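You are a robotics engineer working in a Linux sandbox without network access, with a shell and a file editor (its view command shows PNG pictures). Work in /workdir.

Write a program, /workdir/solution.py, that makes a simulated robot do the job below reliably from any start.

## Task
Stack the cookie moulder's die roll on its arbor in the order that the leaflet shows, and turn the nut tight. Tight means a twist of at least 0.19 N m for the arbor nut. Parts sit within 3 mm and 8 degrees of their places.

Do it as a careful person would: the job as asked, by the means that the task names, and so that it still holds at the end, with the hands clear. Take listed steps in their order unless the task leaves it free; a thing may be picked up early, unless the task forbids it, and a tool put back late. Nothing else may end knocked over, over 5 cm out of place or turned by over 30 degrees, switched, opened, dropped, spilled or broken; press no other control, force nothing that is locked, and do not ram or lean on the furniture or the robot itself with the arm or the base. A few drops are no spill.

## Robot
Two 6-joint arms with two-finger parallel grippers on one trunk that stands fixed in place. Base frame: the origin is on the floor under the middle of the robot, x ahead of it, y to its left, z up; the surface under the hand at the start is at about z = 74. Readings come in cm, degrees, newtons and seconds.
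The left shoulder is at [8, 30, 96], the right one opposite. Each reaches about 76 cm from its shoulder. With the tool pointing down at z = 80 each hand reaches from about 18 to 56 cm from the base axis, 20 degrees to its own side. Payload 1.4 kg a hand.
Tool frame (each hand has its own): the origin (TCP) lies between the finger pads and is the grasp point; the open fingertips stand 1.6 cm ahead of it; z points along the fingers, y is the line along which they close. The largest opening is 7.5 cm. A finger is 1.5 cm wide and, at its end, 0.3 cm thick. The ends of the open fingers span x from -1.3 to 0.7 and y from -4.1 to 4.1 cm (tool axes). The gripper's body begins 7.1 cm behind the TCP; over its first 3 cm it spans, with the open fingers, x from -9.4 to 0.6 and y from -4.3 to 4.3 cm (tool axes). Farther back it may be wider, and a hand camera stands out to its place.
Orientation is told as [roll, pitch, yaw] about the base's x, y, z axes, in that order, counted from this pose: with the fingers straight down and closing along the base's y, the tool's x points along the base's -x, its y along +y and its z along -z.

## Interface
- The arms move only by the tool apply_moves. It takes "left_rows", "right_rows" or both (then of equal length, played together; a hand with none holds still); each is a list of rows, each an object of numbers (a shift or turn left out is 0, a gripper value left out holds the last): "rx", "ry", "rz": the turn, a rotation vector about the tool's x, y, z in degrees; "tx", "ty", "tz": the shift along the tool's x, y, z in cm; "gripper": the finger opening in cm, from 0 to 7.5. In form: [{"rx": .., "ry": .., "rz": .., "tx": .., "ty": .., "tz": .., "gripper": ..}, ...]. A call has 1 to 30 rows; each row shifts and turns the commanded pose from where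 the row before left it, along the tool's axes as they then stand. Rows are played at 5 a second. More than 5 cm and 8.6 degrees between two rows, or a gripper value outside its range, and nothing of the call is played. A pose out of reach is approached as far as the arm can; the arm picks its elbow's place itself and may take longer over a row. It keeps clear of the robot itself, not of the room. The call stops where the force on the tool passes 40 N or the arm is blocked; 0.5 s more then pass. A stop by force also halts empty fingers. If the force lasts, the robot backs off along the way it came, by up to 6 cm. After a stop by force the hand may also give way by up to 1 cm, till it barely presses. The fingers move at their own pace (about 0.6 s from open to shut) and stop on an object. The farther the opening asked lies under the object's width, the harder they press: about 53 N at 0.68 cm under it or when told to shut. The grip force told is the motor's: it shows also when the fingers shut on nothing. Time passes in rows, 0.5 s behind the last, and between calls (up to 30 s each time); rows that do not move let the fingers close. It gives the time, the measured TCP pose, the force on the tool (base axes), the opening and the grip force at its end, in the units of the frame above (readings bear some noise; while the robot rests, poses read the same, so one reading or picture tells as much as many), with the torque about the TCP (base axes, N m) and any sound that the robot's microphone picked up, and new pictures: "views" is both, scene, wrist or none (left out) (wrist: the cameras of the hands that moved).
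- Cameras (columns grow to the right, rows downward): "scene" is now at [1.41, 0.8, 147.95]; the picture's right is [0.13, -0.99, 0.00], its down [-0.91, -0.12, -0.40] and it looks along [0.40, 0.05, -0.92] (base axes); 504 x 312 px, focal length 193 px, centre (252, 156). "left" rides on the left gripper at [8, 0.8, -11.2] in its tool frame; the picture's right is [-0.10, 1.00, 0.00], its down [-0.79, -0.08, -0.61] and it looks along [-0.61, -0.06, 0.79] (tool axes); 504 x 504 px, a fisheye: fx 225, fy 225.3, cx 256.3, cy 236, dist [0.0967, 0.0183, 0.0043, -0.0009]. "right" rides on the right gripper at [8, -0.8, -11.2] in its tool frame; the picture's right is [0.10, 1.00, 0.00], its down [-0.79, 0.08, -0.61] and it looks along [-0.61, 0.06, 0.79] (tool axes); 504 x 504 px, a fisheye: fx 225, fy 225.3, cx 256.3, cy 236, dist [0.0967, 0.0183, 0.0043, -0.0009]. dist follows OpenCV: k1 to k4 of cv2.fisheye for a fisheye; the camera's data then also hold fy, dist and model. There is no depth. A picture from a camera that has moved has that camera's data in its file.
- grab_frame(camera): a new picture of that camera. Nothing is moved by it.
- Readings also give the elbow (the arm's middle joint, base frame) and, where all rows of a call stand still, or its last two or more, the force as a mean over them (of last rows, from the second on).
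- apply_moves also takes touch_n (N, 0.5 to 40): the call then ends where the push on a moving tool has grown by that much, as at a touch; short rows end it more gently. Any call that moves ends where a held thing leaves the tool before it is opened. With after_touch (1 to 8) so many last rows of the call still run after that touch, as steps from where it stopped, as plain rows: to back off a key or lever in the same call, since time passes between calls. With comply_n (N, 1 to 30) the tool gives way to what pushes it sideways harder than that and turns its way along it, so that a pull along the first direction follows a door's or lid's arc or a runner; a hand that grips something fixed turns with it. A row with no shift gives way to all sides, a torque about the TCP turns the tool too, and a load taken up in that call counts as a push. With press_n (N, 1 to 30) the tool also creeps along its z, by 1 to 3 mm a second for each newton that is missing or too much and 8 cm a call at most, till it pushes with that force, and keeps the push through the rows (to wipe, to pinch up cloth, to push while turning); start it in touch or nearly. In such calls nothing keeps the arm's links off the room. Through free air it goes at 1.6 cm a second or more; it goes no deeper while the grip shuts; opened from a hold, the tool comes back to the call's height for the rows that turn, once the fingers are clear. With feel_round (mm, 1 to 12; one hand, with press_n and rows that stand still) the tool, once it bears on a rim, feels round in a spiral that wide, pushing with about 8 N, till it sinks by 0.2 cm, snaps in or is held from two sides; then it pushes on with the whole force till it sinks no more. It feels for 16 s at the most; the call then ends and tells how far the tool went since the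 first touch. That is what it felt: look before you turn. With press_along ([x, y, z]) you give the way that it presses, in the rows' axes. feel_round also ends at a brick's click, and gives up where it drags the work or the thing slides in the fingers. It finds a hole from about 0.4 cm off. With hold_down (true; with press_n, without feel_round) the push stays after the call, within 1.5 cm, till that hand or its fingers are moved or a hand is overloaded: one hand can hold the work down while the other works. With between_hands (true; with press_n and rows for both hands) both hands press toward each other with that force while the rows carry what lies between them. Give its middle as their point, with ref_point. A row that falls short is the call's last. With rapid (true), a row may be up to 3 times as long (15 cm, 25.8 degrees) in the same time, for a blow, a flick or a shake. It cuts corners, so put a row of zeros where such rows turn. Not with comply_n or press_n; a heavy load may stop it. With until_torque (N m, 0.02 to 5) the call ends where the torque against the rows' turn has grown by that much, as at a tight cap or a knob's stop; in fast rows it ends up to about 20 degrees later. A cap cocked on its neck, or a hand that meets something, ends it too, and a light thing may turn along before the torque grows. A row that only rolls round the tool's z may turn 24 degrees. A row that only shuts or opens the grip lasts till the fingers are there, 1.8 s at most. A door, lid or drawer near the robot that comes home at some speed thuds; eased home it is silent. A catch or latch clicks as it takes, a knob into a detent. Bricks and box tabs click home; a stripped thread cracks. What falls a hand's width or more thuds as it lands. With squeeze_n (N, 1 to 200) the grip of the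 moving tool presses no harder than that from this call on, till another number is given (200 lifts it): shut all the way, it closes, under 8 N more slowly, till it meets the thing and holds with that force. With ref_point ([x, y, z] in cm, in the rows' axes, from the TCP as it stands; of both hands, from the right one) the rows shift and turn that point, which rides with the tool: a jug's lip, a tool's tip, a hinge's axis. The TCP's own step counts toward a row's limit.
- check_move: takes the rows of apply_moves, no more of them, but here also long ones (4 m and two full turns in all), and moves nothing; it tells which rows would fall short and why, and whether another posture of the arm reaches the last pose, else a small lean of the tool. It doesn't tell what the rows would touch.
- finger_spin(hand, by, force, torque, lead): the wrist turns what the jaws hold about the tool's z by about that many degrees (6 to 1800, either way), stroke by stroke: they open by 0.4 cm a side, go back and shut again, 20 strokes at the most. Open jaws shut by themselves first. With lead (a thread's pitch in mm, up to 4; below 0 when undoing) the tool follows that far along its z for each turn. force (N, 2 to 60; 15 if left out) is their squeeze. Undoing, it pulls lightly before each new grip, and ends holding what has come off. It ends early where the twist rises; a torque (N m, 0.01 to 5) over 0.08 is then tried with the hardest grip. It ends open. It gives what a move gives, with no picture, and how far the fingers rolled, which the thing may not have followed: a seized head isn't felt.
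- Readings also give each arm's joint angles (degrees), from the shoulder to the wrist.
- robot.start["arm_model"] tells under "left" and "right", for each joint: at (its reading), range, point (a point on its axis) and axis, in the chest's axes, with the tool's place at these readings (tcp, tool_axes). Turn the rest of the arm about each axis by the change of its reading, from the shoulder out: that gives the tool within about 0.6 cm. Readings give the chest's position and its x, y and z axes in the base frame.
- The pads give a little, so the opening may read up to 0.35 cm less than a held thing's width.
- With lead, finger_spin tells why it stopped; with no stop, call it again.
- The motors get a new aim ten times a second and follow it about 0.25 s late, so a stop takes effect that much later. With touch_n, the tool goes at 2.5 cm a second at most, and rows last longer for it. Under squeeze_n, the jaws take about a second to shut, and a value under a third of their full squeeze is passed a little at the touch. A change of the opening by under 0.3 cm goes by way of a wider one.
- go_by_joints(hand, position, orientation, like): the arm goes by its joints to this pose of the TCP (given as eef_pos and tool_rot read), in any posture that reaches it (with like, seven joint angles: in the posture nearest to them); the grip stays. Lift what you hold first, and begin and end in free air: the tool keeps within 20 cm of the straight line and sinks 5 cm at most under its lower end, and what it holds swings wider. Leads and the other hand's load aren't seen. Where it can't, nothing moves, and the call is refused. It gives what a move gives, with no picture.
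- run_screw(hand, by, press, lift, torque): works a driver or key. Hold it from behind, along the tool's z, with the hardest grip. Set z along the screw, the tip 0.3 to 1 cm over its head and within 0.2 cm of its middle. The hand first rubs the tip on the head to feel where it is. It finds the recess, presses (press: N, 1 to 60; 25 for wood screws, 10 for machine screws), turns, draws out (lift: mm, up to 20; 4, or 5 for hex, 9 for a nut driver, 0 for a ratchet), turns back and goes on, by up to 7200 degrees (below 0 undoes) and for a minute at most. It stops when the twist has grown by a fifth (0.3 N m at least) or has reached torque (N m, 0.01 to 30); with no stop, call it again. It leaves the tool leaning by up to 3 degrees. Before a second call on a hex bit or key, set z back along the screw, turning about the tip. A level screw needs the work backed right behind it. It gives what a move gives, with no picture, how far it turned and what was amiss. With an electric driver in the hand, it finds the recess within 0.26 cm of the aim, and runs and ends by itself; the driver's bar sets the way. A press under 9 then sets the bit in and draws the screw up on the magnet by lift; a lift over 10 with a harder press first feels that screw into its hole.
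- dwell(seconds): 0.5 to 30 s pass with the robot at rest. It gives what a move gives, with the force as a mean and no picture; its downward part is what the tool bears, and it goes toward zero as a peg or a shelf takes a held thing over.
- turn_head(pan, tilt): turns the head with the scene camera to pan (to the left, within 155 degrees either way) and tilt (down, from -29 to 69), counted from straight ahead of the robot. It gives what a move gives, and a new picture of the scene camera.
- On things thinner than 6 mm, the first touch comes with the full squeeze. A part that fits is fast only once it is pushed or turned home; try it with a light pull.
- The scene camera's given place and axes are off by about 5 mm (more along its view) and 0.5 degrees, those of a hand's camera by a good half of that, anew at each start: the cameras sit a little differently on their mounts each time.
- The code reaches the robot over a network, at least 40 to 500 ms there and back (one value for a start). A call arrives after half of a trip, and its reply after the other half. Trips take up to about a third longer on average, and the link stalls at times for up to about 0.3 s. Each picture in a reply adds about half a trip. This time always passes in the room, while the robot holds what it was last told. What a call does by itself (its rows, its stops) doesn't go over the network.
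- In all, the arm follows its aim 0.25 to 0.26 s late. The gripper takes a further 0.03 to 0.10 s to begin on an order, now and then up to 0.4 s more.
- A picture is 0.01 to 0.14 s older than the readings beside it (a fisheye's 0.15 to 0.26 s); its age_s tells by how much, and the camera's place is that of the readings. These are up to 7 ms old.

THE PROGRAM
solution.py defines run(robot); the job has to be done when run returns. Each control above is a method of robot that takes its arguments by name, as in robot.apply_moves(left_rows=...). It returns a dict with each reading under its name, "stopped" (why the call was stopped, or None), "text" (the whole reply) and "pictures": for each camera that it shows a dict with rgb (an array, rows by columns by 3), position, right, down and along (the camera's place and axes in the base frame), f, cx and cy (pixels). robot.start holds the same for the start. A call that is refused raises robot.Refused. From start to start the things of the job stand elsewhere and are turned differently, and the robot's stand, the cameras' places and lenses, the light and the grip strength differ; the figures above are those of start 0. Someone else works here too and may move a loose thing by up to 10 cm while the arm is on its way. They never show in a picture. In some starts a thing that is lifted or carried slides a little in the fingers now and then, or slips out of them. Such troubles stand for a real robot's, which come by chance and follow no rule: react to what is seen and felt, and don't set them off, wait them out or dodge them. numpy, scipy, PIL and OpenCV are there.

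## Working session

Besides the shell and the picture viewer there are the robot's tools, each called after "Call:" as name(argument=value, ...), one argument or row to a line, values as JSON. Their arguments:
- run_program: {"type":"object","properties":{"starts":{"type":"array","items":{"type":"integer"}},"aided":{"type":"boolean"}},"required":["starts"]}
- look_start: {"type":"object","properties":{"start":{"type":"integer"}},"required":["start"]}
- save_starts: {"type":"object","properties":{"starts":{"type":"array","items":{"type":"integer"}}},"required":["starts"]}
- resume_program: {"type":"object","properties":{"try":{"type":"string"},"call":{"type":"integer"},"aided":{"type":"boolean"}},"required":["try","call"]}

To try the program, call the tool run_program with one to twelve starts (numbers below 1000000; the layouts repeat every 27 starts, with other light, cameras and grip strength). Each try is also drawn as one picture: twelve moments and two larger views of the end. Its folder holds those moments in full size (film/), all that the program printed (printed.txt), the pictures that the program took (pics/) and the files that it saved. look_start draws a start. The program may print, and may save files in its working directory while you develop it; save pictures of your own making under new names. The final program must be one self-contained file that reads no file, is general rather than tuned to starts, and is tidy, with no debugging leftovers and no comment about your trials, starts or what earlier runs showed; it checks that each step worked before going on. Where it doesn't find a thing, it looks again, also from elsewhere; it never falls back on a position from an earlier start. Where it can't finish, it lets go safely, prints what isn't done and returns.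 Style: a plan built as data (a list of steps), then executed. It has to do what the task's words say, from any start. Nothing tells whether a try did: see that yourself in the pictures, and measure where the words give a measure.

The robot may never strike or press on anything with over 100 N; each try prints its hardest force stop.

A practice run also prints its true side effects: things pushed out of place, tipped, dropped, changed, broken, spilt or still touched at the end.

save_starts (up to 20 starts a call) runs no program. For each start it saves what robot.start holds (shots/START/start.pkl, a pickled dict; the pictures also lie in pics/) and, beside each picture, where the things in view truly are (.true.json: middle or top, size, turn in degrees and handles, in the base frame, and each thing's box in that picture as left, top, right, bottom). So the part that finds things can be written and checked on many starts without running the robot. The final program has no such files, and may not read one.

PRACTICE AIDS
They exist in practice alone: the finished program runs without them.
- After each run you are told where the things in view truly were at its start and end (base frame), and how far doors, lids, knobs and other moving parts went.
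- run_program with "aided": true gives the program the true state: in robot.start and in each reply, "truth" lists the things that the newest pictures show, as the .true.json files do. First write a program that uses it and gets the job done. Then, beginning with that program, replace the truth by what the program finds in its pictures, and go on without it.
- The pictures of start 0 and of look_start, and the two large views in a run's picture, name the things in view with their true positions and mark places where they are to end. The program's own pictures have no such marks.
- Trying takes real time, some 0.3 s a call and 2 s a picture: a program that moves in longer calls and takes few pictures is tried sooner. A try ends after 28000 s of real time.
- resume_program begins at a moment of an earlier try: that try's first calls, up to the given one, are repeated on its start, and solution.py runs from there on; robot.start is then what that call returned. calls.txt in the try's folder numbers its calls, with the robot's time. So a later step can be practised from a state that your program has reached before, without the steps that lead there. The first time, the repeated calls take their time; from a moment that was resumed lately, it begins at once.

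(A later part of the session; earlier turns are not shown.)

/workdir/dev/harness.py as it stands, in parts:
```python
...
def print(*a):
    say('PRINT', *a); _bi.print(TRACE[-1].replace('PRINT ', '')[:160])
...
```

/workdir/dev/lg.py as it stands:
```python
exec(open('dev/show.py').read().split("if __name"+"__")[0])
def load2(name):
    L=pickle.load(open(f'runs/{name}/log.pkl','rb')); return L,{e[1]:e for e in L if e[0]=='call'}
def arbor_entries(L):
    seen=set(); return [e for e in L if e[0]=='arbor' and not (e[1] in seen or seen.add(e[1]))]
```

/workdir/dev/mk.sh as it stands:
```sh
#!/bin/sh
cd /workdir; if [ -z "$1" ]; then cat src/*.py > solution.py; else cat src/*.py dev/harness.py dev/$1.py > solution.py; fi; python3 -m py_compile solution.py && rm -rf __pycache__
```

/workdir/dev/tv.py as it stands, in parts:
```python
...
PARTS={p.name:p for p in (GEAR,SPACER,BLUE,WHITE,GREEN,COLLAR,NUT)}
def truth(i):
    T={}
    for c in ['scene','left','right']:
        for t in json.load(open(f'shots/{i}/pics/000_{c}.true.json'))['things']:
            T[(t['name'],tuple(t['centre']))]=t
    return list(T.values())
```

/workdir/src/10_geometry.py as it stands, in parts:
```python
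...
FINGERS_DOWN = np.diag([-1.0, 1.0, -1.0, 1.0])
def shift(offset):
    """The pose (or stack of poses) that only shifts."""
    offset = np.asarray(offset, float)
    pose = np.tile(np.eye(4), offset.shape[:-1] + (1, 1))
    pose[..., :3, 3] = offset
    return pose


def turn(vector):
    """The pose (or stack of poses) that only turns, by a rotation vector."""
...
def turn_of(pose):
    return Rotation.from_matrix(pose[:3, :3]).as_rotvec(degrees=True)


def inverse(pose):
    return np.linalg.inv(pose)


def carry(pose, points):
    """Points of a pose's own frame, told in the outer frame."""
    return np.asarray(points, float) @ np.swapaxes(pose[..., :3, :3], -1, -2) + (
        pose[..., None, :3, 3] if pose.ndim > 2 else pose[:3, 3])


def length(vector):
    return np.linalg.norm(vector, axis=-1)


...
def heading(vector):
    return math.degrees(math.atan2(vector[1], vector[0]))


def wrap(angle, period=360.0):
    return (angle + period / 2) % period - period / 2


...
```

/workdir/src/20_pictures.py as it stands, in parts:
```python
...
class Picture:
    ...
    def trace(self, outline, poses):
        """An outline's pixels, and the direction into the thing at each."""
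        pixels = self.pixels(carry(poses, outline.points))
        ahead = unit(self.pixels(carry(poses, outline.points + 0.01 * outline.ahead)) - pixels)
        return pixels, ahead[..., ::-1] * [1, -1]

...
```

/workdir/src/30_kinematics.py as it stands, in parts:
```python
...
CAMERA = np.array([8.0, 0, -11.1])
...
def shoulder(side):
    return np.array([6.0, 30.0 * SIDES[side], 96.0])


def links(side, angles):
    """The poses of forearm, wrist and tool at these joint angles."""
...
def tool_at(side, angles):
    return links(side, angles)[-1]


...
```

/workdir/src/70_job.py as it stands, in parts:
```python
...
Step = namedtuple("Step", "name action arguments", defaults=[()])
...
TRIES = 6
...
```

```bash
cd /workdir && cat > dev/sum.py <<'E'
import sys,glob,re,pickle,numpy as np
for d in sorted(glob.glob('runs/%03d_*'%int(sys.argv[1]))):
    T=open(d+'/trace.txt').read().splitlines()
    def vals(pat): return [(float(m.group(1)),l.split()[0]) for l in T for m in [re.search(pat,l)] if m]
    low=lambda v,n=3:' '.join('%.2f%s'%x for x in sorted(v)[:n])
    F=[(np.linalg.norm([float(x) for x in m.group(1).split()]),l.split()[0]) for l in T for m in [re.search(r' F \[([^\]]*)\]',l)] if m]
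    print(d[9:],'| arbor',low(vals(r'fit arbor (?:True|False) ([\d.]+)')),'| part',low(vals(r'fit (?!arbor [TF])[a-z ]+ ([\d.]+) d')),'| seat',low(vals(r'SEAT [a-z ]+ ([\d.]+)'),2),
      'dh',max((abs(v),n) for v,n in vals(r'SEAT .* dh ([-\d.]+)') if abs(v)<.6),'| twist',[v for v,_ in vals(r'TWIST ([-\d.]+)')],'| F %.0f%s'%max(F),'| downs',sum('SET DOWN' in l for l in T),'heard',[l.split()[0] for l in T if 'heard' in l])
E
python3 dev/sum.py 14; grep -B5 -A3 "^#32 .*PRINT" runs/014_start6/trace.txt | cut -c1-230; grep -B5 -A1 "^#238 .*PRINT" runs/014_start24/trace.txt | cut -c1-330;  sed -n '/^#203 /,/^#228 /p' runs/014_start16/trace.txt | cut -c1-150
```

```text
start16 | arbor 0.00#207 0.00#209 0.00#211 | part 0.56#196 0.60#59 0.67#135 | seat 0.72#251 0.76#163 dh (0.18, '#389') | twist [0.42, 0.4] | F 13#17 | downs 2 heard []
start24 | arbor 0.63#130 0.66#152 0.68#221 | part 0.05#15 0.52#192 0.53#190 | seat 0.80#286 0.84#284 dh (0.18, '#203') | twist [0.65, 0.61] | F 9#82 | downs 0 heard []
start5 | arbor 0.00#182 0.00#182 0.57#100 | part 0.15#243 0.56#127 0.65#198 | seat 0.65#150 0.71#212 dh (0.19, '#363') | twist [0.33, 0.44] | F 12#327 | downs 1 heard []
start6 | arbor 0.00#196 0.00#196 0.62#49 | part 0.37#95 0.64#16 0.75#206 | seat 0.71#229 0.74#310 dh (0.15, '#375') | twist [0.53, 0.52] | F 13#119 | downs 1 heard []
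#29 74s SURVEY white 1.07 [48.7 25.6] end c 1.01 [55.4 -9.9] drive 0.96 [33.2 -2.8] blue  0.93 [58.3 17.2] green 0.88 [41.4 -1.3] space 0.84 [ 48.6 -12.3] space 0.80 [ 41.4 -14.1] space 0.74 [ 53.8 -18.9] arbor 0.72 [46.4 13.1]
#29 74s STEP 4 put on the part of panel 2
#29 74s PICK drive gear [33.23 -2.8 ] left cost 6.28 az -20.30 tilt 35 7.50
#30 78s   grip 7.50 7.50 0.10 F [2.1 1.  1.4]
#32 87s NOTE None ["left hand out of reach, approached as far as the arm can: row 4 (row 4: the arm would meet the robot's body; short by 0.9 cm and 1.0 degrees)"]
#32 87s PRINT put on the part of panel 2: the left arm was stopped: out of reach
#32 87s RECOVER {'keep_hold': True}
#34 89s   grip 9.00 7.50 0.00 F [ 0.1 -1.2  0.6]
#34 89s STEP 4 put on the part of panel 2
#234 384s PICK end collar [ 29.01 -21.04] right cost 3.69 az 16.27 tilt 20 7.16
#235 386s   grip 7.16 7.20 0.00 F [ 1.1 -0.5 -2.3]
#236 390s   sweep right 3 [ 26.8 -21.9  82.6] err [ 0.54 -0.02  0.19] F [ 2.2 -0.3  0. ] w 7.20
#237 391s   fit end collar 0.92 d [-0.19  0.16  0.01] [0.8 0.3 0. ]
#238 392s NOTE None ["right hand out of reach, approached as far as the arm can: row 3 (row 3: the arm would meet the robot's body; short by 0.4 cm and 0.0 degrees)"]
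#238 392s PRINT put on the part of panel 9: the right arm was stopped: out of reach
#238 392s RECOVER {'keep_hold': True}
#203 380s   glide 1 [55.6 -3.9 80.8] err [-0.61 -0.31 -1.47] [-0.9  1.7  0. ] F [ 4.6  2.7 -3.4] w 4.11
#204 384s   sweep right 4 [51.4  5.7 96.2] err [-0.43 -0.32 -0.89] F [-4.6 -4.6 -2. ] w 4.11
#205 386s   fit spacer 0.68 d [-0.06  0.02 -0.18] [-6.6  9.2 -0. ]
#205 386s   fit arbor False 0.71 tip d [-0.02 -0.15  0.07] [ 0.6 -0.1  0.1]
#205 386s   corr right [ 0.9  0.2 -0.5 -0.9  2.1 -0.2] [-0.1  0.5 -0.2]
#206 388s   sweep right 3 [51.3  5.6 96.1] err [-0.21 -0.12 -0.46] F [-1.9 -1.4  1.3] w 4.11
#207 389s   fit spacer 0.84 d [ 0.56  0.36 -0.27] [-1.9  0.   0. ]
#207 389s   fit arbor False 0.00 tip d [ 1.02 -0.43 -0.08] [ 0.9  0.3 -0.4]
#207 389s   fit arbor True 0.30 tip d [ 4.88 -2.66  3.16] [4.2 1.1 1.8]
#208 394s   sweep right 3 [48.6  8.  96.4] err [-0.22 -0.09 -0.45] F [0.5 0.1 1.2] w 4.11
#209 395s   fit spacer 0.81 d [ 0.18  0.2  -0.01] [ 0.1  0.1 -0. ]
#209 395s   fit arbor False 0.00 tip d [1.26 0.49 0.27] [-1.3 -0.   0.2]
#209 395s   fit arbor True 0.25 tip d [ 3.43 -4.49  5.4 ] [ 2.6  1.7 -4.7]
#210 399s   sweep right 4 [52.8  2.3 96.3] err [-0.06 -0.06 -0.32] F [0.7 0.6 1.4] w 4.08
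#211 400s   fit spacer 0.86 d [ 0.51  0.16 -0.06] [-0.3 -0.1  0. ]
#211 400s   fit arbor False 0.00 tip d [-0.07 -0.45  0.11] [-0.3 -0.7 -0. ]
#211 400s   fit arbor True 0.42 tip d [ 3.5  -1.06  4.5 ] [0.7 0.6 3.4]
#211 400s PRINT put on the part of panel 7: the spacer cannot be lined up with the stud
#211 400s RECOVER {'keep_hold': True}
#212 403s STEP 9 put on the part of panel 7
#213 406s   sweep right 3 [49.9  4.7 95.6] err [-0.32 -0.26 -1.17] F [5.3 3.5 0.6] w 4.08
#214 407s   fit spacer 0.86 d [-0.07 -0.04  0.  ] [-0.  -0.1  0. ]
#214 407s   fit arbor False 0.70 tip d [ 0.04  0.01 -0.15] [ 0.1  0.2 -0.1]
#214 407s   corr right [ 0.8  0.  -0.6 -0.8  2.1 -0.5] [-0.2  0.6 -0.2]
#215 408s   sweep right 2 [50.1  4.7 95.9] err [-0.23 -0.28 -0.84] F [-1.1 -1.5 -2.6] w 4.08
#216 410s   fit spacer 0.85 d [ 0.09  0.06 -0.  ] [-0.1 -0.1  0. ]
#216 410s   fit arbor False 0.00 tip d [ 0.83  0.57 -0.58] [-0.2  0.7  2. ]
#216 410s   fit arbor True 0.22 tip d [2.11 0.19 4.21] [ -4.2  -4.8 -10.9]
#217 413s   sweep right 3 [47.9  7.7 96.8] err [-0.22 -0.03 -0.08] F [2.8 1.6 2.3] w 4.08
#218 414s   fit spacer 0.88 d [ 0.12  0.08 -0.  ] [ 0.1  0.1 -0. ]
#218 414s   fit arbor False 0.00 tip d [ 2.3   0.19 -0.08] [-0.2 -0.4 -1.3]
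#218 414s   fit arbor True 0.25 tip d [ 3.57 -4.49  5.75] [ 1.4  2.5 -7.5]
#219 420s   sweep right 4 [52.2  2.  96.5] err [-0.1  -0.09 -0.12] F [1.8 2.6 1.4] w 4.08
#220 421s   fit spacer 0.87 d [ 0.05  0.03 -0.  ] [-0.1 -0.   0. ]
#220 421s   fit arbor False 0.00 tip d [-0.04 -0.34  0.13] [-0.3  0.2 -2.5]
#220 421s   fit arbor True 0.27 tip d [-3.96  6.39  2.69] [-5.8 -2.   5.9]
#220 421s PRINT put on the part of panel 7: the spacer cannot be lined up with the stud
#220 421s RECOVER {'keep_hold': False}
#221 423s SET DOWN
#222 430s   sweep right 3 [32.  10.3 80.6] err [-0.39 -0.41 -0.58] F [1.3 1.3 0.2] w 4.08
#223 432s   glide 1 [32.4 10.7 75.9] err [0.19 0.1  0.26] [ 0.2 -0.5 -0.1] F [-1.7 -1.7  2. ] w 4.08
#224 434s   grip 6.36 6.38 0.10 F [-0.8 -1.6  2.2]
#225 435s   glide 1 [32.4 10.7 81.2] err [-0.01  0.1  -0.26] [0.2 0.1 0. ] F [ 0.6  1.9 -1.7] w 6.38
#225 435s STEP 9 put on the part of panel 7
#227 445s   sweep right 2 [ 27.  -44.6 103.8] err [-0.03 -0.01 -0.24] F [ 1.3  0.1 -0.4] w 6.38
#228 446s SURVEY space 1.10 [32.9 11.2] end c 1.00 [40.3 -5.6] arbor 1.00 [56.8 15.8] green 0.89 [45.6 17.3]
```

```bash
cd /workdir && python3 dev/show.py 14 16:207 16:209 16:211 5:182 6:196 5:100 24:190 16:196 5:127 16:59 6:16 5:198 -H 120 -s 2 -c 4 && python3 - <<'E'
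exec(open('dev/lg.py').read())
for name,n in (('014_start6',32),('014_start24',238)):
    L,calls=load2(name); e=[e for e in L if e[0]=='aim' and e[1]==n][0]; r=calls[n][4]; side=e[2]; q=e[6]; f,w,t=links(side,q)
    print(q,'tcp',t[:3,3],'cam',carry(t,CAMERA),'wrist',w[:3,3],'elbow',f[:3,3],'body',carry(t,[-9,0,-8]))
E
```

```text
[ 56.14  15.76 128.07   5.   109.11  31.44] tcp [29.68  0.59 82.81] cam [17.5   5.14 87.08] wrist [24.    3.18 98.84] elbow [ 11.11  22.39 121.41] body [32.23  0.06 94.57]
[ 20.48  -0.95 152.78   6.66  90.35   2.68] tcp [ 27.64 -21.81  79.66] cam [ 16.71 -25.42  87.05] wrist [ 25.79 -22.61  96.74] elbow [  7.46 -29.45 122.4 ] body [ 32.86 -20.26  90.4 ]
```

View /workdir/v/a.png

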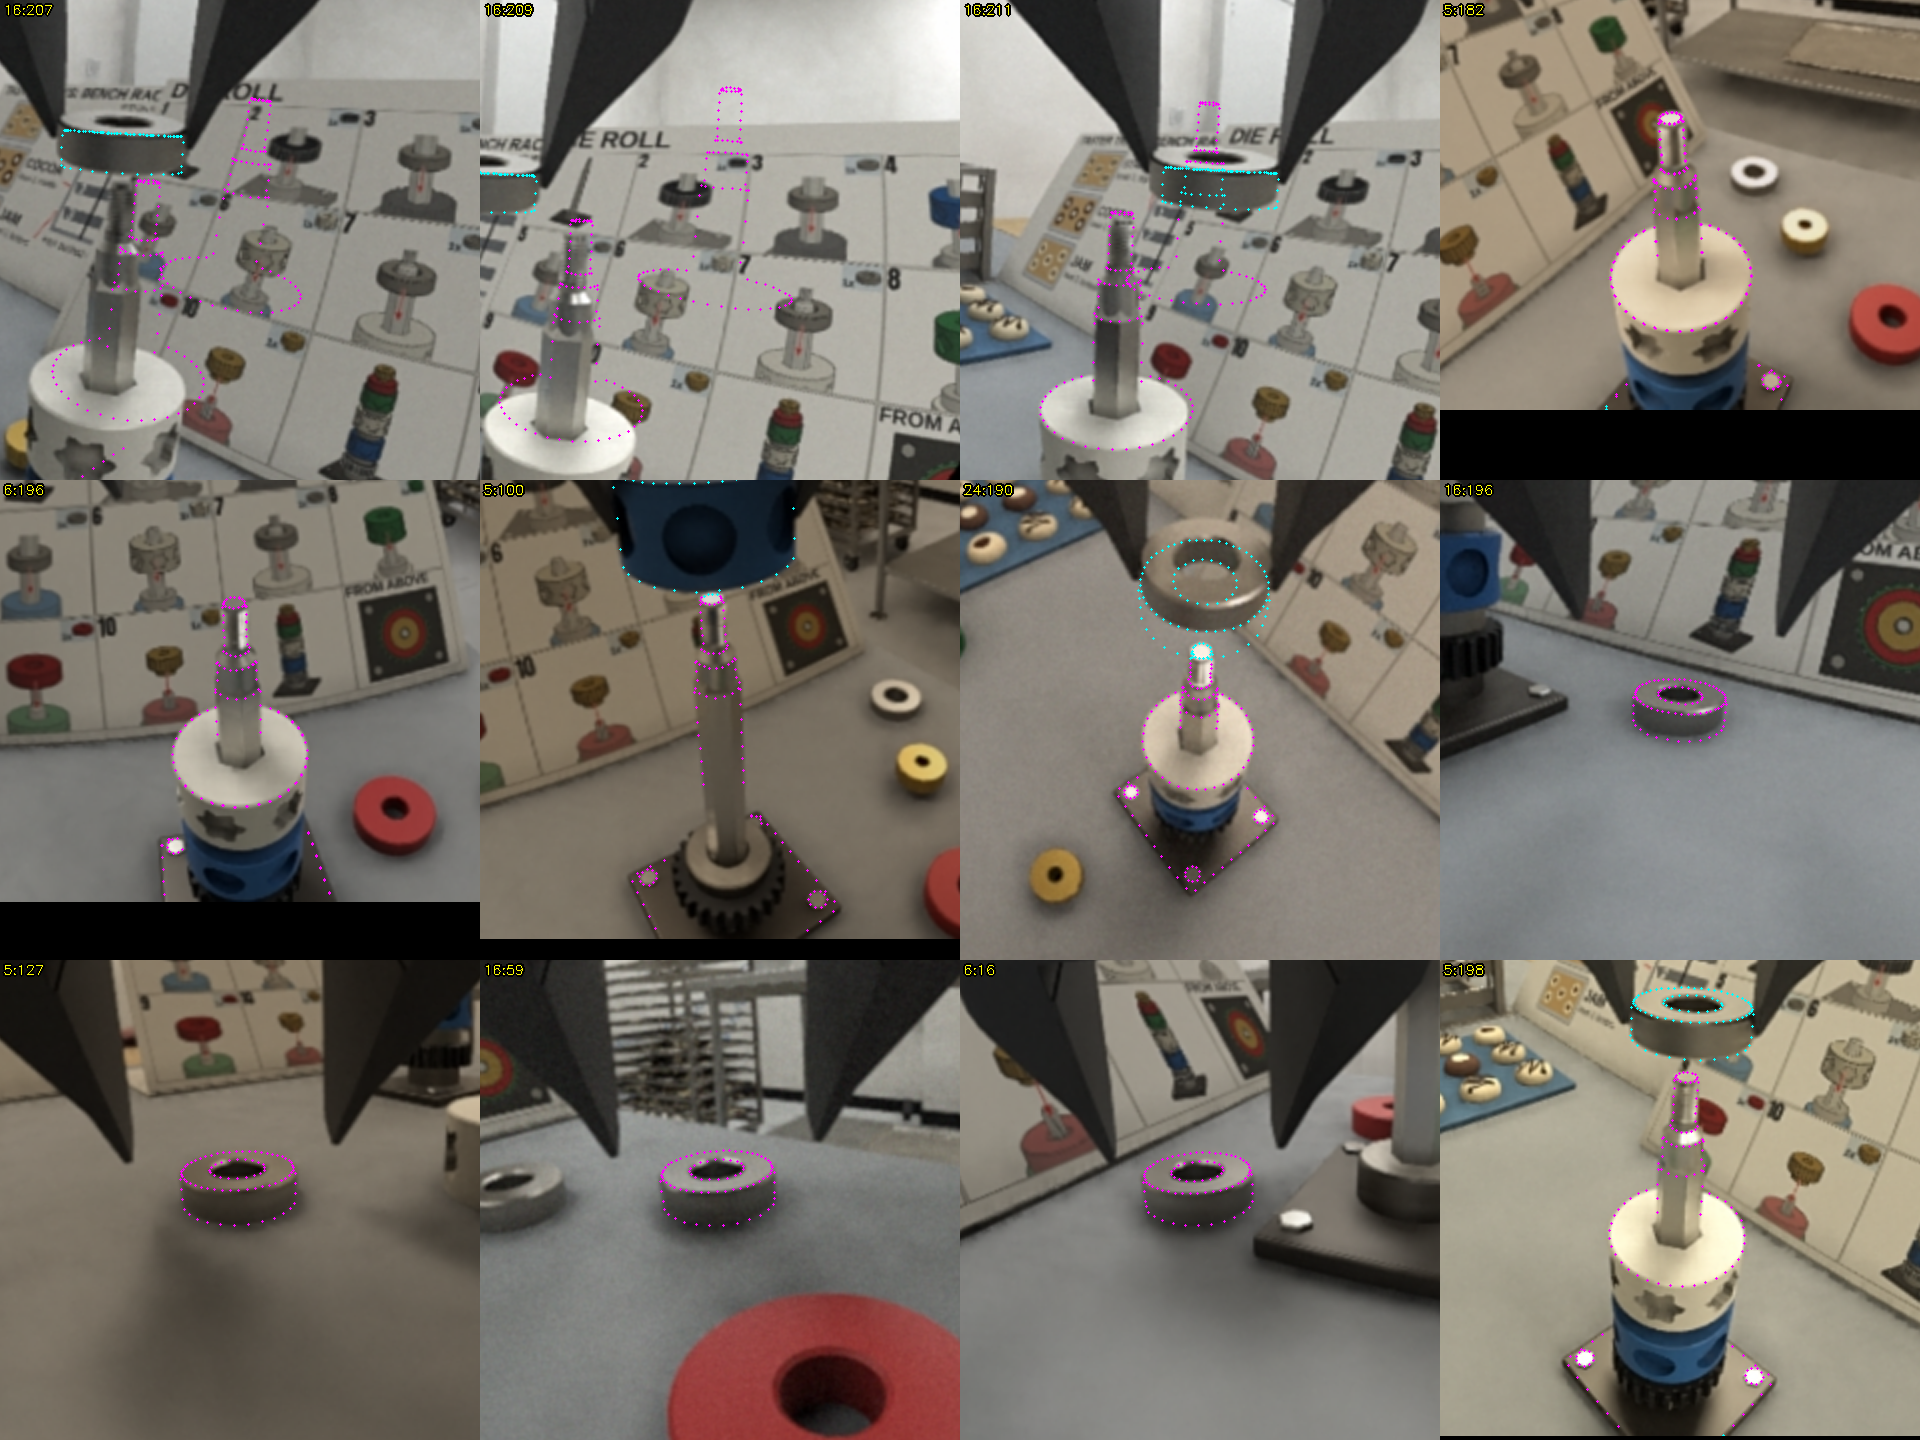

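```bash
cd /workdir && cat > dev/x6.py <<'E'
import re
def experiment(job):
    arm = job.arms[1]
    for tilt, az0 in ((20, 0), (35, 0), (35, 30), (30, -35), (30, 60)):
        for z in (77, 84):
            out = []
            for y in (10, 0, -10, -20, -30, -40):
                foot = np.array([36, y, z]); az = heading(foot - shoulder('right')) * 0.5 + az0
                poses = np.array([arm.tool] + [shift(foot - k * 0.6 * X) @ turn(az * Z) @ turn(-tilt * Y) @ FINGERS_DOWN for k in range(29)])
                rows = [dict(zip(("tx", "ty", "tz", "rx", "ry", "rz"), map(float, (*s[:3, 3], *turn_of(s))))) for s in inverse(poses[:-1]) @ poses[1:]]
                try: t = job.robot._r.check_move(right_rows=rows)['text']
                except Exception as e: t = str(e)
                if not out and z == 77 and tilt == 20: _bi.print(t[:600])
                m = re.search(r"rows? (\d+)[^;\n]*body", t); k = int(m.group(1)) if m else None
                out.append('-' if k is None else '%d:%s' % (k, carry(poses[k], CAMERA).round().astype(int).tolist()))
            _bi.print(tilt, az0, z, *out)
PLAN = [Step('x', experiment)]; TRIES = 1
E
dev/mk.sh x6; cat > dev/t20.py <<'E'
exec(open('dev/lg.py').read())
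for d in sorted(glob.glob('runs/01[24]_*')):
    L,calls=load2(d[5:]); out=[]; aims={e[1]:e for e in L if e[0]=='aim'}; ar={e[1] for e in L if e[0]=='arbor'}
    for e in L:
        if e[0]=='part' and e[1] in ar and e[5][2,3]>90:
            a=aims[e[1]]; R=tool_at(a[2],a[6]+a[7])[:3,:3]; mid=PARTS[e[4]].height/2*Z; dp=(carry(e[6][0],mid)-carry(e[5],mid))@R; dr=turn_of(e[6][0]@inverse(e[5]))@R
            if length(dp)>0.3 or length(dr)>2.5: out.append('%d %s %.2f %s %s'%(e[1],e[4][:5],e[6][1],dp.round(1),dr.round()))
    print(d[5:],'; '.join(out))
E
python3 dev/t20.py
```

```text
012_start0 243 green 0.94 [-0.3  0.1 -0. ] [-2. -0. -3.]; 266 end c 0.69 [ 0.   0.  -0.4] [-3. -0.  1.]; 268 end c 0.76 [-0.3 -0.   0.5] [ 3.  0. -1.]
012_start24 
012_start5 
012_start6 94 space 0.88 [ 0.1 -0.  -0.1] [ 1. -6. -1.]
014_start16 66 space 0.80 [-0.4  0.  -0. ] [-0. -1.  0.]; 117 blue  0.95 [-0. -0. -0.] [5. 0. 5.]; 205 space 0.68 [0.1 0.  0.2] [-0. 11.  0.]; 207 space 0.84 [-0.2 -0.   0.7] [ 1.  1. -1.]; 211 space 0.86 [-0.2 -0.2  0.5] [ 0.  0. -0.]; 263 green 0.86 [-0.1  0.  -0. ] [-3.  0. -3.]; 288 end c 0.85 [ 0.5 -0.   0.3] [ 0. -3. -0.]
014_start24 58 space 0.68 [-0.  -0.   0.1] [-1. -3.  0.]; 84 blue  0.96 [-0.4  0.  -0.2] [-1.  1. -3.]; 86 blue  0.97 [ 0.  0. -0.] [-2. -0. -2.]; 88 blue  0.95 [ 0.  0. -0.] [-2. -0. -3.]; 142 white 0.66 [-0.2 -0.   0.1] [-1.  0. -7.]; 144 white 0.70 [-0.   0.   0.1] [-1. -2.  6.]; 146 white 0.75 [ 0. -0. -0.] [-1.  0. -7.]; 148 white 0.61 [ 0.  0. -0.] [1. 0. 3.]; 150 white 0.71 [-0.  0. -0.] [ -1.   2. -10.]; 152 white 0.64 [-0.   0.   0.1] [ 1. -1. 10.]; 154 white 0.70 [-0.  0. -0.] [2. 1. 2.]; 190 space 0.53 [ 0.6 -0.   0.6] [-1. -0.  0.]; 217 green 0.89 [-0. -0.  0.] [2. 0. 3.]; 219 green 0.94 [ 0. -0. -0.] [1. 0. 3.]; 252 end c 0.72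 [ 0.1 -0.   0.5] [ 0.  0. -0.]
014_start5 98 blue  0.89 [-0.   0.  -0.1] [-2.  0. -2.]; 162 white 0.90 [ 0. -0. -0.] [-2.  0. -2.]; 164 white 0.87 [ 0. -0. -0.] [-2.  0. -2.]; 198 space 0.65 [-0.5  0.   0.7] [-0.  1.  0.]
014_start6 110 blue  0.88 [ 0.  0. -0.] [-3.  0. -4.]; 112 blue  0.89 [ 0. -0. -0.] [ 2. -0.  3.]; 114 blue  0.94 [ 0. -0. -0.] [-2. -0. -3.]; 116 blue  0.90 [ 0. -0.  0.] [3. 0. 4.]; 118 blue  0.94 [-0.  0.  0.] [-4. -0. -5.]; 176 white 0.92 [-0.1  0.  -0.1] [5. 0. 6.]; 178 white 0.83 [-0.   0.1  0. ] [-2. -0. -3.]; 241 green 0.91 [-0.2 -0.  -0.1] [ -9.  -0. -10.]
```

Call:
run_program(
  starts=[0],
  aided=true,
)

```text
start 0: the program ran to its end; ended at 14 s after 60 calls; force stops 0; side effects: none; picture: runs/015_start0/film.png
truly, at the start (base frame, cm): drive gear middle [38.3, -2.3, 74.8], turned -16.0 degrees; spacer middle [34.6, -32.6, 74.6], turned 158.0 degrees; blue die ring middle [31.3, 9.9, 75.5], turned -172.0 degrees; spacer middle [32.6, -13.4, 74.6], turned -168.0 degrees; white die ring middle [43.3, 12.1, 75.5], turned 67.0 degrees; spacer middle [46.1, 2.3, 74.6], turned -102.0 degrees; green die ring middle [54.1, 7.7, 75.5], turned 57.0 degrees; end collar middle [27.5, -4.9, 74.7], turned -168.0 degrees; arbor nut middle [56.8, -15.3, 75.0], turned -145.0 degrees; cocoa cookie middle [38.6, 28.2, 75.8], turned -169.0 degrees; jam cookie middle [38.5, 35.2, 75.8], turned 31.0 degrees; cocoa cookie middle [45.2, 28.3, 75.8], turned 31.0 degrees; cocoa cookie middle [31.9, 28.1, 75.8], turned -147.0 degrees; jam cookie middle [45.2, 35.4, 75.8], turned -73.0 degrees; cookie board middle [45.0, 28.2, 74.5], turned -90.0 degrees; cocoa cookie middle [31.9, 35.1, 75.8], turned 87.0 degrees
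truly, at the end (base frame, cm): drive gear middle [38.3, -2.3, 74.8], turned -16.0 degrees; spacer middle [34.6, -32.6, 74.6], turned 158.0 degrees; blue die ring middle [31.3, 9.9, 75.5], turned -172.0 degrees; spacer middle [32.6, -13.4, 74.6], turned -168.0 degrees; white die ring middle [43.3, 12.1, 75.5], turned 67.0 degrees; spacer middle [46.1, 2.3, 74.6], turned -102.0 degrees; green die ring middle [54.1, 7.7, 75.5], turned 57.0 degrees; end collar middle [27.5, -4.9, 74.7], turned -168.0 degrees; arbor nut middle [56.8, -15.3, 75.0], turned -145.0 degrees; cocoa cookie middle [38.6, 28.2, 75.8], turned -169.0 degrees; jam cookie middle [38.5, 35.2, 75.8], turned 31.0 degrees; cocoa cookie middle [45.2, 28.3, 75.8], turned 31.0 degrees; cocoa cookie middle [31.9, 28.1, 75.8], turned -147.0 degrees; jam cookie middle [45.2, 35.4, 75.8], turned -73.0 degrees; cookie board middle [45.0, 28.2, 74.5], turned -90.0 degrees; cocoa cookie middle [31.9, 35.1, 75.8], turned 87.0 degrees
right hand would fall short: row 14, 15, 16, 17, 18, 19, 20, 21, 22, 23, 24, 25, 26, 27, 28, 29 (row 14: the arm would meet the robot's body; short by 0.5 cm and 0.0 degrees; no clear posture reaches the last pose from here; it does with the tool turned by [-13.0, 27.0, 0.0] degrees about the base axes)
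20 0 77 14:[18, 5, 85] 13:[18, -4, 85] 13:[18, -13, 85] 12:[18, -22, 85] 12:[18, -30, 85] 12:[18, -38, 85]
20 0 84 - - - - 20:[13, -30, 92] -
35 0 77 12:[18, 4, 82] 11:[18, -5, 82] 10:[18, -14, 82] 9:[18, -22, 82] 9:[18, -30, 82] 9:[18, -38, 82]
35 0 84 28:[8, 4, 89] 29:[7, -5, 89] 29:[7, -14, 89] 21:[11, -22, 89] 19:[12, -30, 89] 21:[11, -38, 89]
35 30 77 21:[17, -1, 82] 19:[17, -10, 82] 17:[18, -19, 82] 15:[18, -28, 82] 12:[18, -36, 82] 21:[12, -45, 82]
35 30 84 26:[14, -1, 89] 26:[13, -10, 89] 26:[12, -19, 89] 25:[12, -28, 89] 25:[10, -36, 89] 29:[7, -45, 89]
30 -35 77 10:[18, 12, 83] 10:[18, 3, 83] 10:[19, -6, 83] 11:[19, -15, 83] 12:[19, -23, 83] 14:[19, -31, 83]
30 -35 84 - - 29:[7, -6, 90] 28:[9, -15, 90] 26:[11, -23, 90] 25:[13, -31, 90]
30 60 77 24:[21, -2, 83] 24:[21, -12, 83] 23:[20, -22, 83] 23:[18, -32, 83] 22:[17, -41, 83] 23:[15, -50, 83]
30 60 84 26:[20, -2, 90] 26:[19, -12, 90] 26:[18, -22, 90] 26:[17, -32, 90] 26:[15, -41, 90] 27:[13, -50, 90]
#0 0s The die roll is stacked and its nut is tight.
```

```bash
cd /workdir && cat > dev/t21.py <<'E'
exec(open('dev/lg.py').read())
import re
def hexed_entries(name):
    """(entry, true yaw in the picture's frame, kind)"""
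    L,calls=load2(name); i=int(name.split('start')[1]); tr={t['name']:t for t in truth(i%27)}; aims={e[1]:e for e in L if e[0]=='aim'}
    moved={l.split(': the ')[1].split(' is not')[0] for l in open(f'runs/{name}/trace.txt') if 'not where it was' in l}
    st=[e for e in L if e[0]=='state'][0][3]; out=[]; rel={}
    ayaw=wrap(heading(st['arbor'][:2,0])-(-46 if i%27==24 else 0),90)
    for e in L:
        if e[0]!='part' or not PARTS[e[4]].hexed or e[4] not in tr or e[4] in moved or np.allclose(e[5],st['arbor']): continue
        a=aims[e[1]]; T=shift(a[8])@tool_at(a[2],a[6]+a[7])
        if e[5][2,3]<80:
            true=shift(e[6][0][:3,3])@turn((tr[e[4]]['yaw']+ayaw)*Z); out.append((e,true,'L'))
        else:
            if e[4] not in rel:
                g=max(n for n,c in calls.items() if n<e[1] and 'squeeze_n' in c[3]); b=aims[g]
                rel[e[4]]=inverse(tool_at(b[2],b[6]+b[7]))@turn((tr[e[4]]['yaw']+ayaw)*Z)
            out.append((e,T@rel[e[4]],'H'))
    return L,calls,out
def err(T,true): return wrap(heading((inverse(true)@T)[:2,0]),60)
if __name__=='__main__':
  for d in sorted(glob.glob('runs/014_*'))+['runs/012_start0']:
    L,calls,es=hexed_entries(d[5:]); last=None; s=''
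    for e,true,k in es:
        if e[4]!=last: s+=' | %s#%d'%(e[4][:5],e[1]); last=e[4]
        s+=' %s%.0f'%(k,err(e[6][0],true))
    print(d[5:],s)
    T=open(d+'/trace.txt').read().splitlines(); g=[(l.split()[0],re.search(r'\[([^\]]*)\]',l).group(1)) for l in T if ' glide ' in l]
    print('   repeats',[b[0] for a,b in zip(g,g[1:]) if a[1]==b[1]])
E
python3 dev/t21.py; python3 dev/show.py 14 24:142 24:150 6:110 6:118 6:241 6:176 16:117 5:98 -H 45 -s 4 -c 4
```

```text
014_start16  | drive#33 L-0 L-0 H0 | blue #109 L-2 L3 H-4 H-2 | white#166 L3 L1 H0 | green#254 L-2 L-2 H2 H2
   repeats ['#77', '#78', '#81', '#82', '#87', '#88', '#91', '#92', '#97', '#98', '#101', '#102', '#158']
014_start24  | blue #75 L2 L-1 H1 H4 H8 H6 | white#133 L1 L-2 H6 H1 H7 H4 H14 H4 H1 H3 | green#206 L1 L0 H2 H-1 H-4 H-3
   repeats ['#166', '#167', '#169', '#170', '#172', '#173', '#175', '#176']
014_start5  | drive#33 L-15 L1 H0 | blue #89 L3 L-1 H2 H3 | white#153 L-5 L-7 H-4 H-1 H-3 | green#215 L1 L-4 H-4
   repeats ['#111', '#112', '#113', '#117', '#118', '#174', '#175', '#176', '#235']
014_start6  | drive#41 L-0 L-0 H-0 | white#167 L2 L4 H-4 H0 H-2 | green#232 L3 L-8 H6 H6
   repeats ['#132', '#253', '#256']Traceback (most recent call last):
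  File "/workdir/dev/t21.py", line 23, in <module>
    L,calls,es=hexed_entries(d[5:]); last=None; s=''
               ~~~~~~~~~~~~~^^^^^^^
  File "/workdir/dev/t21.py", line 11, in hexed_entries
    a=aims[e[1]]; T=shift(a[8])@tool_at(a[2],a[6]+a[7])
                          ~^^^
IndexError: tuple index out of range
```

View /workdir/v/a.png

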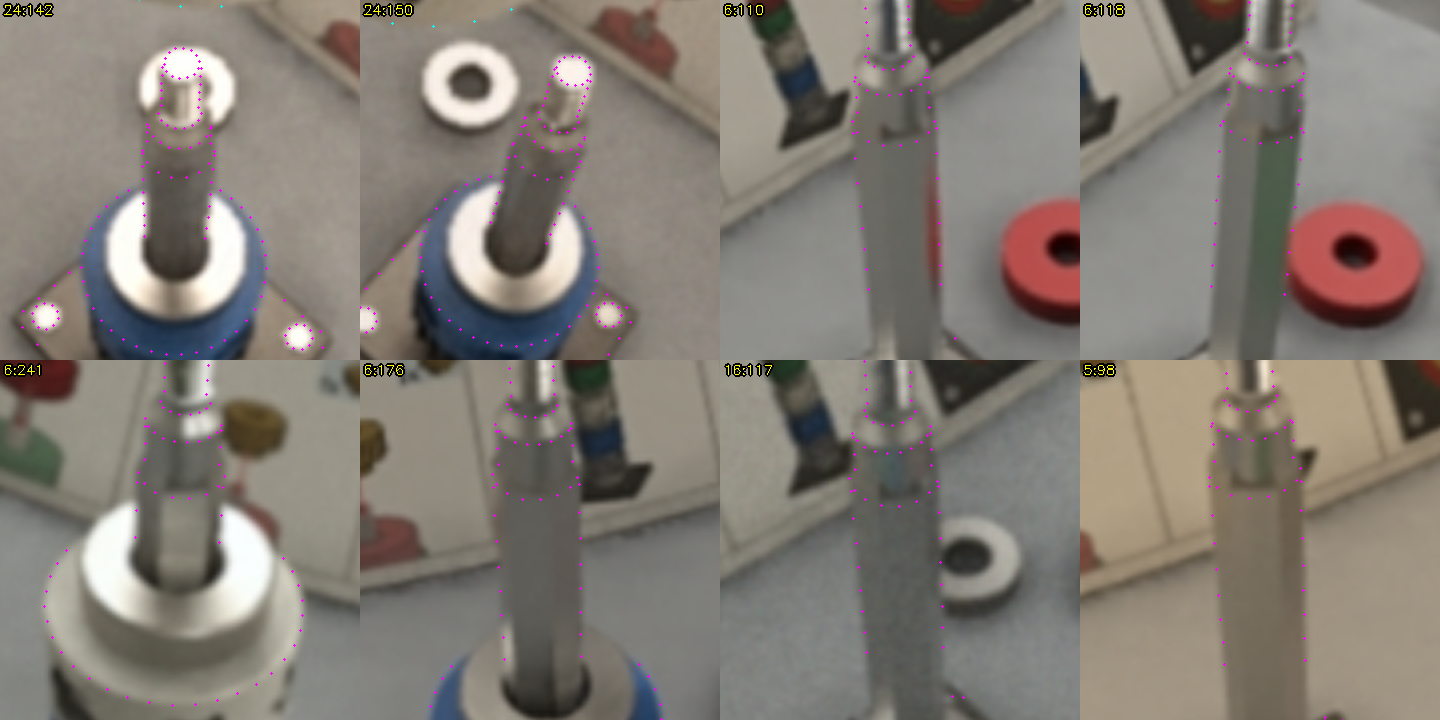

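```bash
cd /workdir && sed -n '/^#72 /,/^#104 /p' runs/014_start16/trace.txt | grep -v "corr" | cut -c1-120 | awk 'NR<=16 || NR>=31'; sed -n '/^#164 /,/^#171 /p' runs/014_start24/trace.txt | cut -c1-120;  sed -n '/^#109 /,/^#114 /p' runs/014_start5/trace.txt | cut -c1-120
```

```text
#164 276s   glide 1 [ 44.  -28.2  92.4] err [-0.04  0.02  0.17] [ 0.3 -0.2  0.3] F [0.4 0.6 0.7] w 5.46
#165 277s   glide 1 [ 44.  -28.2  91.1] err [-0.06  0.1   0.68] [ 0.1 -0.2 -0.1] F [ 0.6 -1.4  2.9] w 5.46
#166 278s   glide 1 [ 44.  -28.2  91.1] err [-0.05 -0.02  0.67] [ 0.1 -0.2  0. ] F [-0.4  0.3  2.1] w 5.46
#167 280s   glide 1 [ 44.  -28.2  91.1] err [-0.04  0.03  0.07] [ 0.   0.2 -0.2] F [2.6 0.2 0.7] w 5.46
#168 281s   glide 1 [ 44.  -28.2  89.8] err [-0.02 -0.01  0.63] [-0.1 -0.2  0.7] F [-3.4 -0.3  3.9] w 5.46
#169 282s   glide 1 [ 44.  -28.2  89.8] err [-0.03  0.06  0.66] [-0.2 -0.2  0.9] F [ 1.2 -0.3  4. ] w 5.46
#170 283s   glide 1 [ 44.  -28.2  89.8] err [-0.05  0.01  0.11] [ 0.   0.1 -0. ] F [0.1 0.9 1.8] w 5.46
#171 285s   glide 1 [ 44.  -28.2  88.5] err [-0.03  0.04  1.11] [-0.2 -0.2  1.1] F [1.9 1.1 6.3] w 5.46
#109 209s   glide 1 [52.3  0.3 90.4] err [ 0.28 -0.42  0.47] [-0.8 -0.9 -0.2] F [ 1.4 -1.7  3.1] w 5.49
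#110 210s   glide 1 [52.3  0.3 89.1] err [ 0.37 -0.32  1.39] [-1.  -1.3 -0. ] F [-0.7 -1.7  6.1] w 5.49
#111 212s   glide 1 [52.3  0.3 89.1] err [ 0.37 -0.32  1.34] [-1.1 -1.2 -0.1] F [-0.9 -0.9  5.8] w 5.49
#112 213s   glide 1 [52.3  0.3 89.1] err [ 0.25 -0.45  0.85] [-1.2 -0.9 -0.7] F [ 0.5 -0.4  2.3] w 5.49
#113 215s   glide 1 [52.3  0.3 89.1] err [ 0.39 -0.41  0.77] [-0.9 -0.9  1. ] F [ 2.8 -3.   5.8] w 5.49
#114 218s   glide 1 [52.3  0.2 89.1] err [ 0.23 -0.53  0.37] [-0.8 -0.8 -1.1] F [-6.   4.8 -2.7] w 5.49
```

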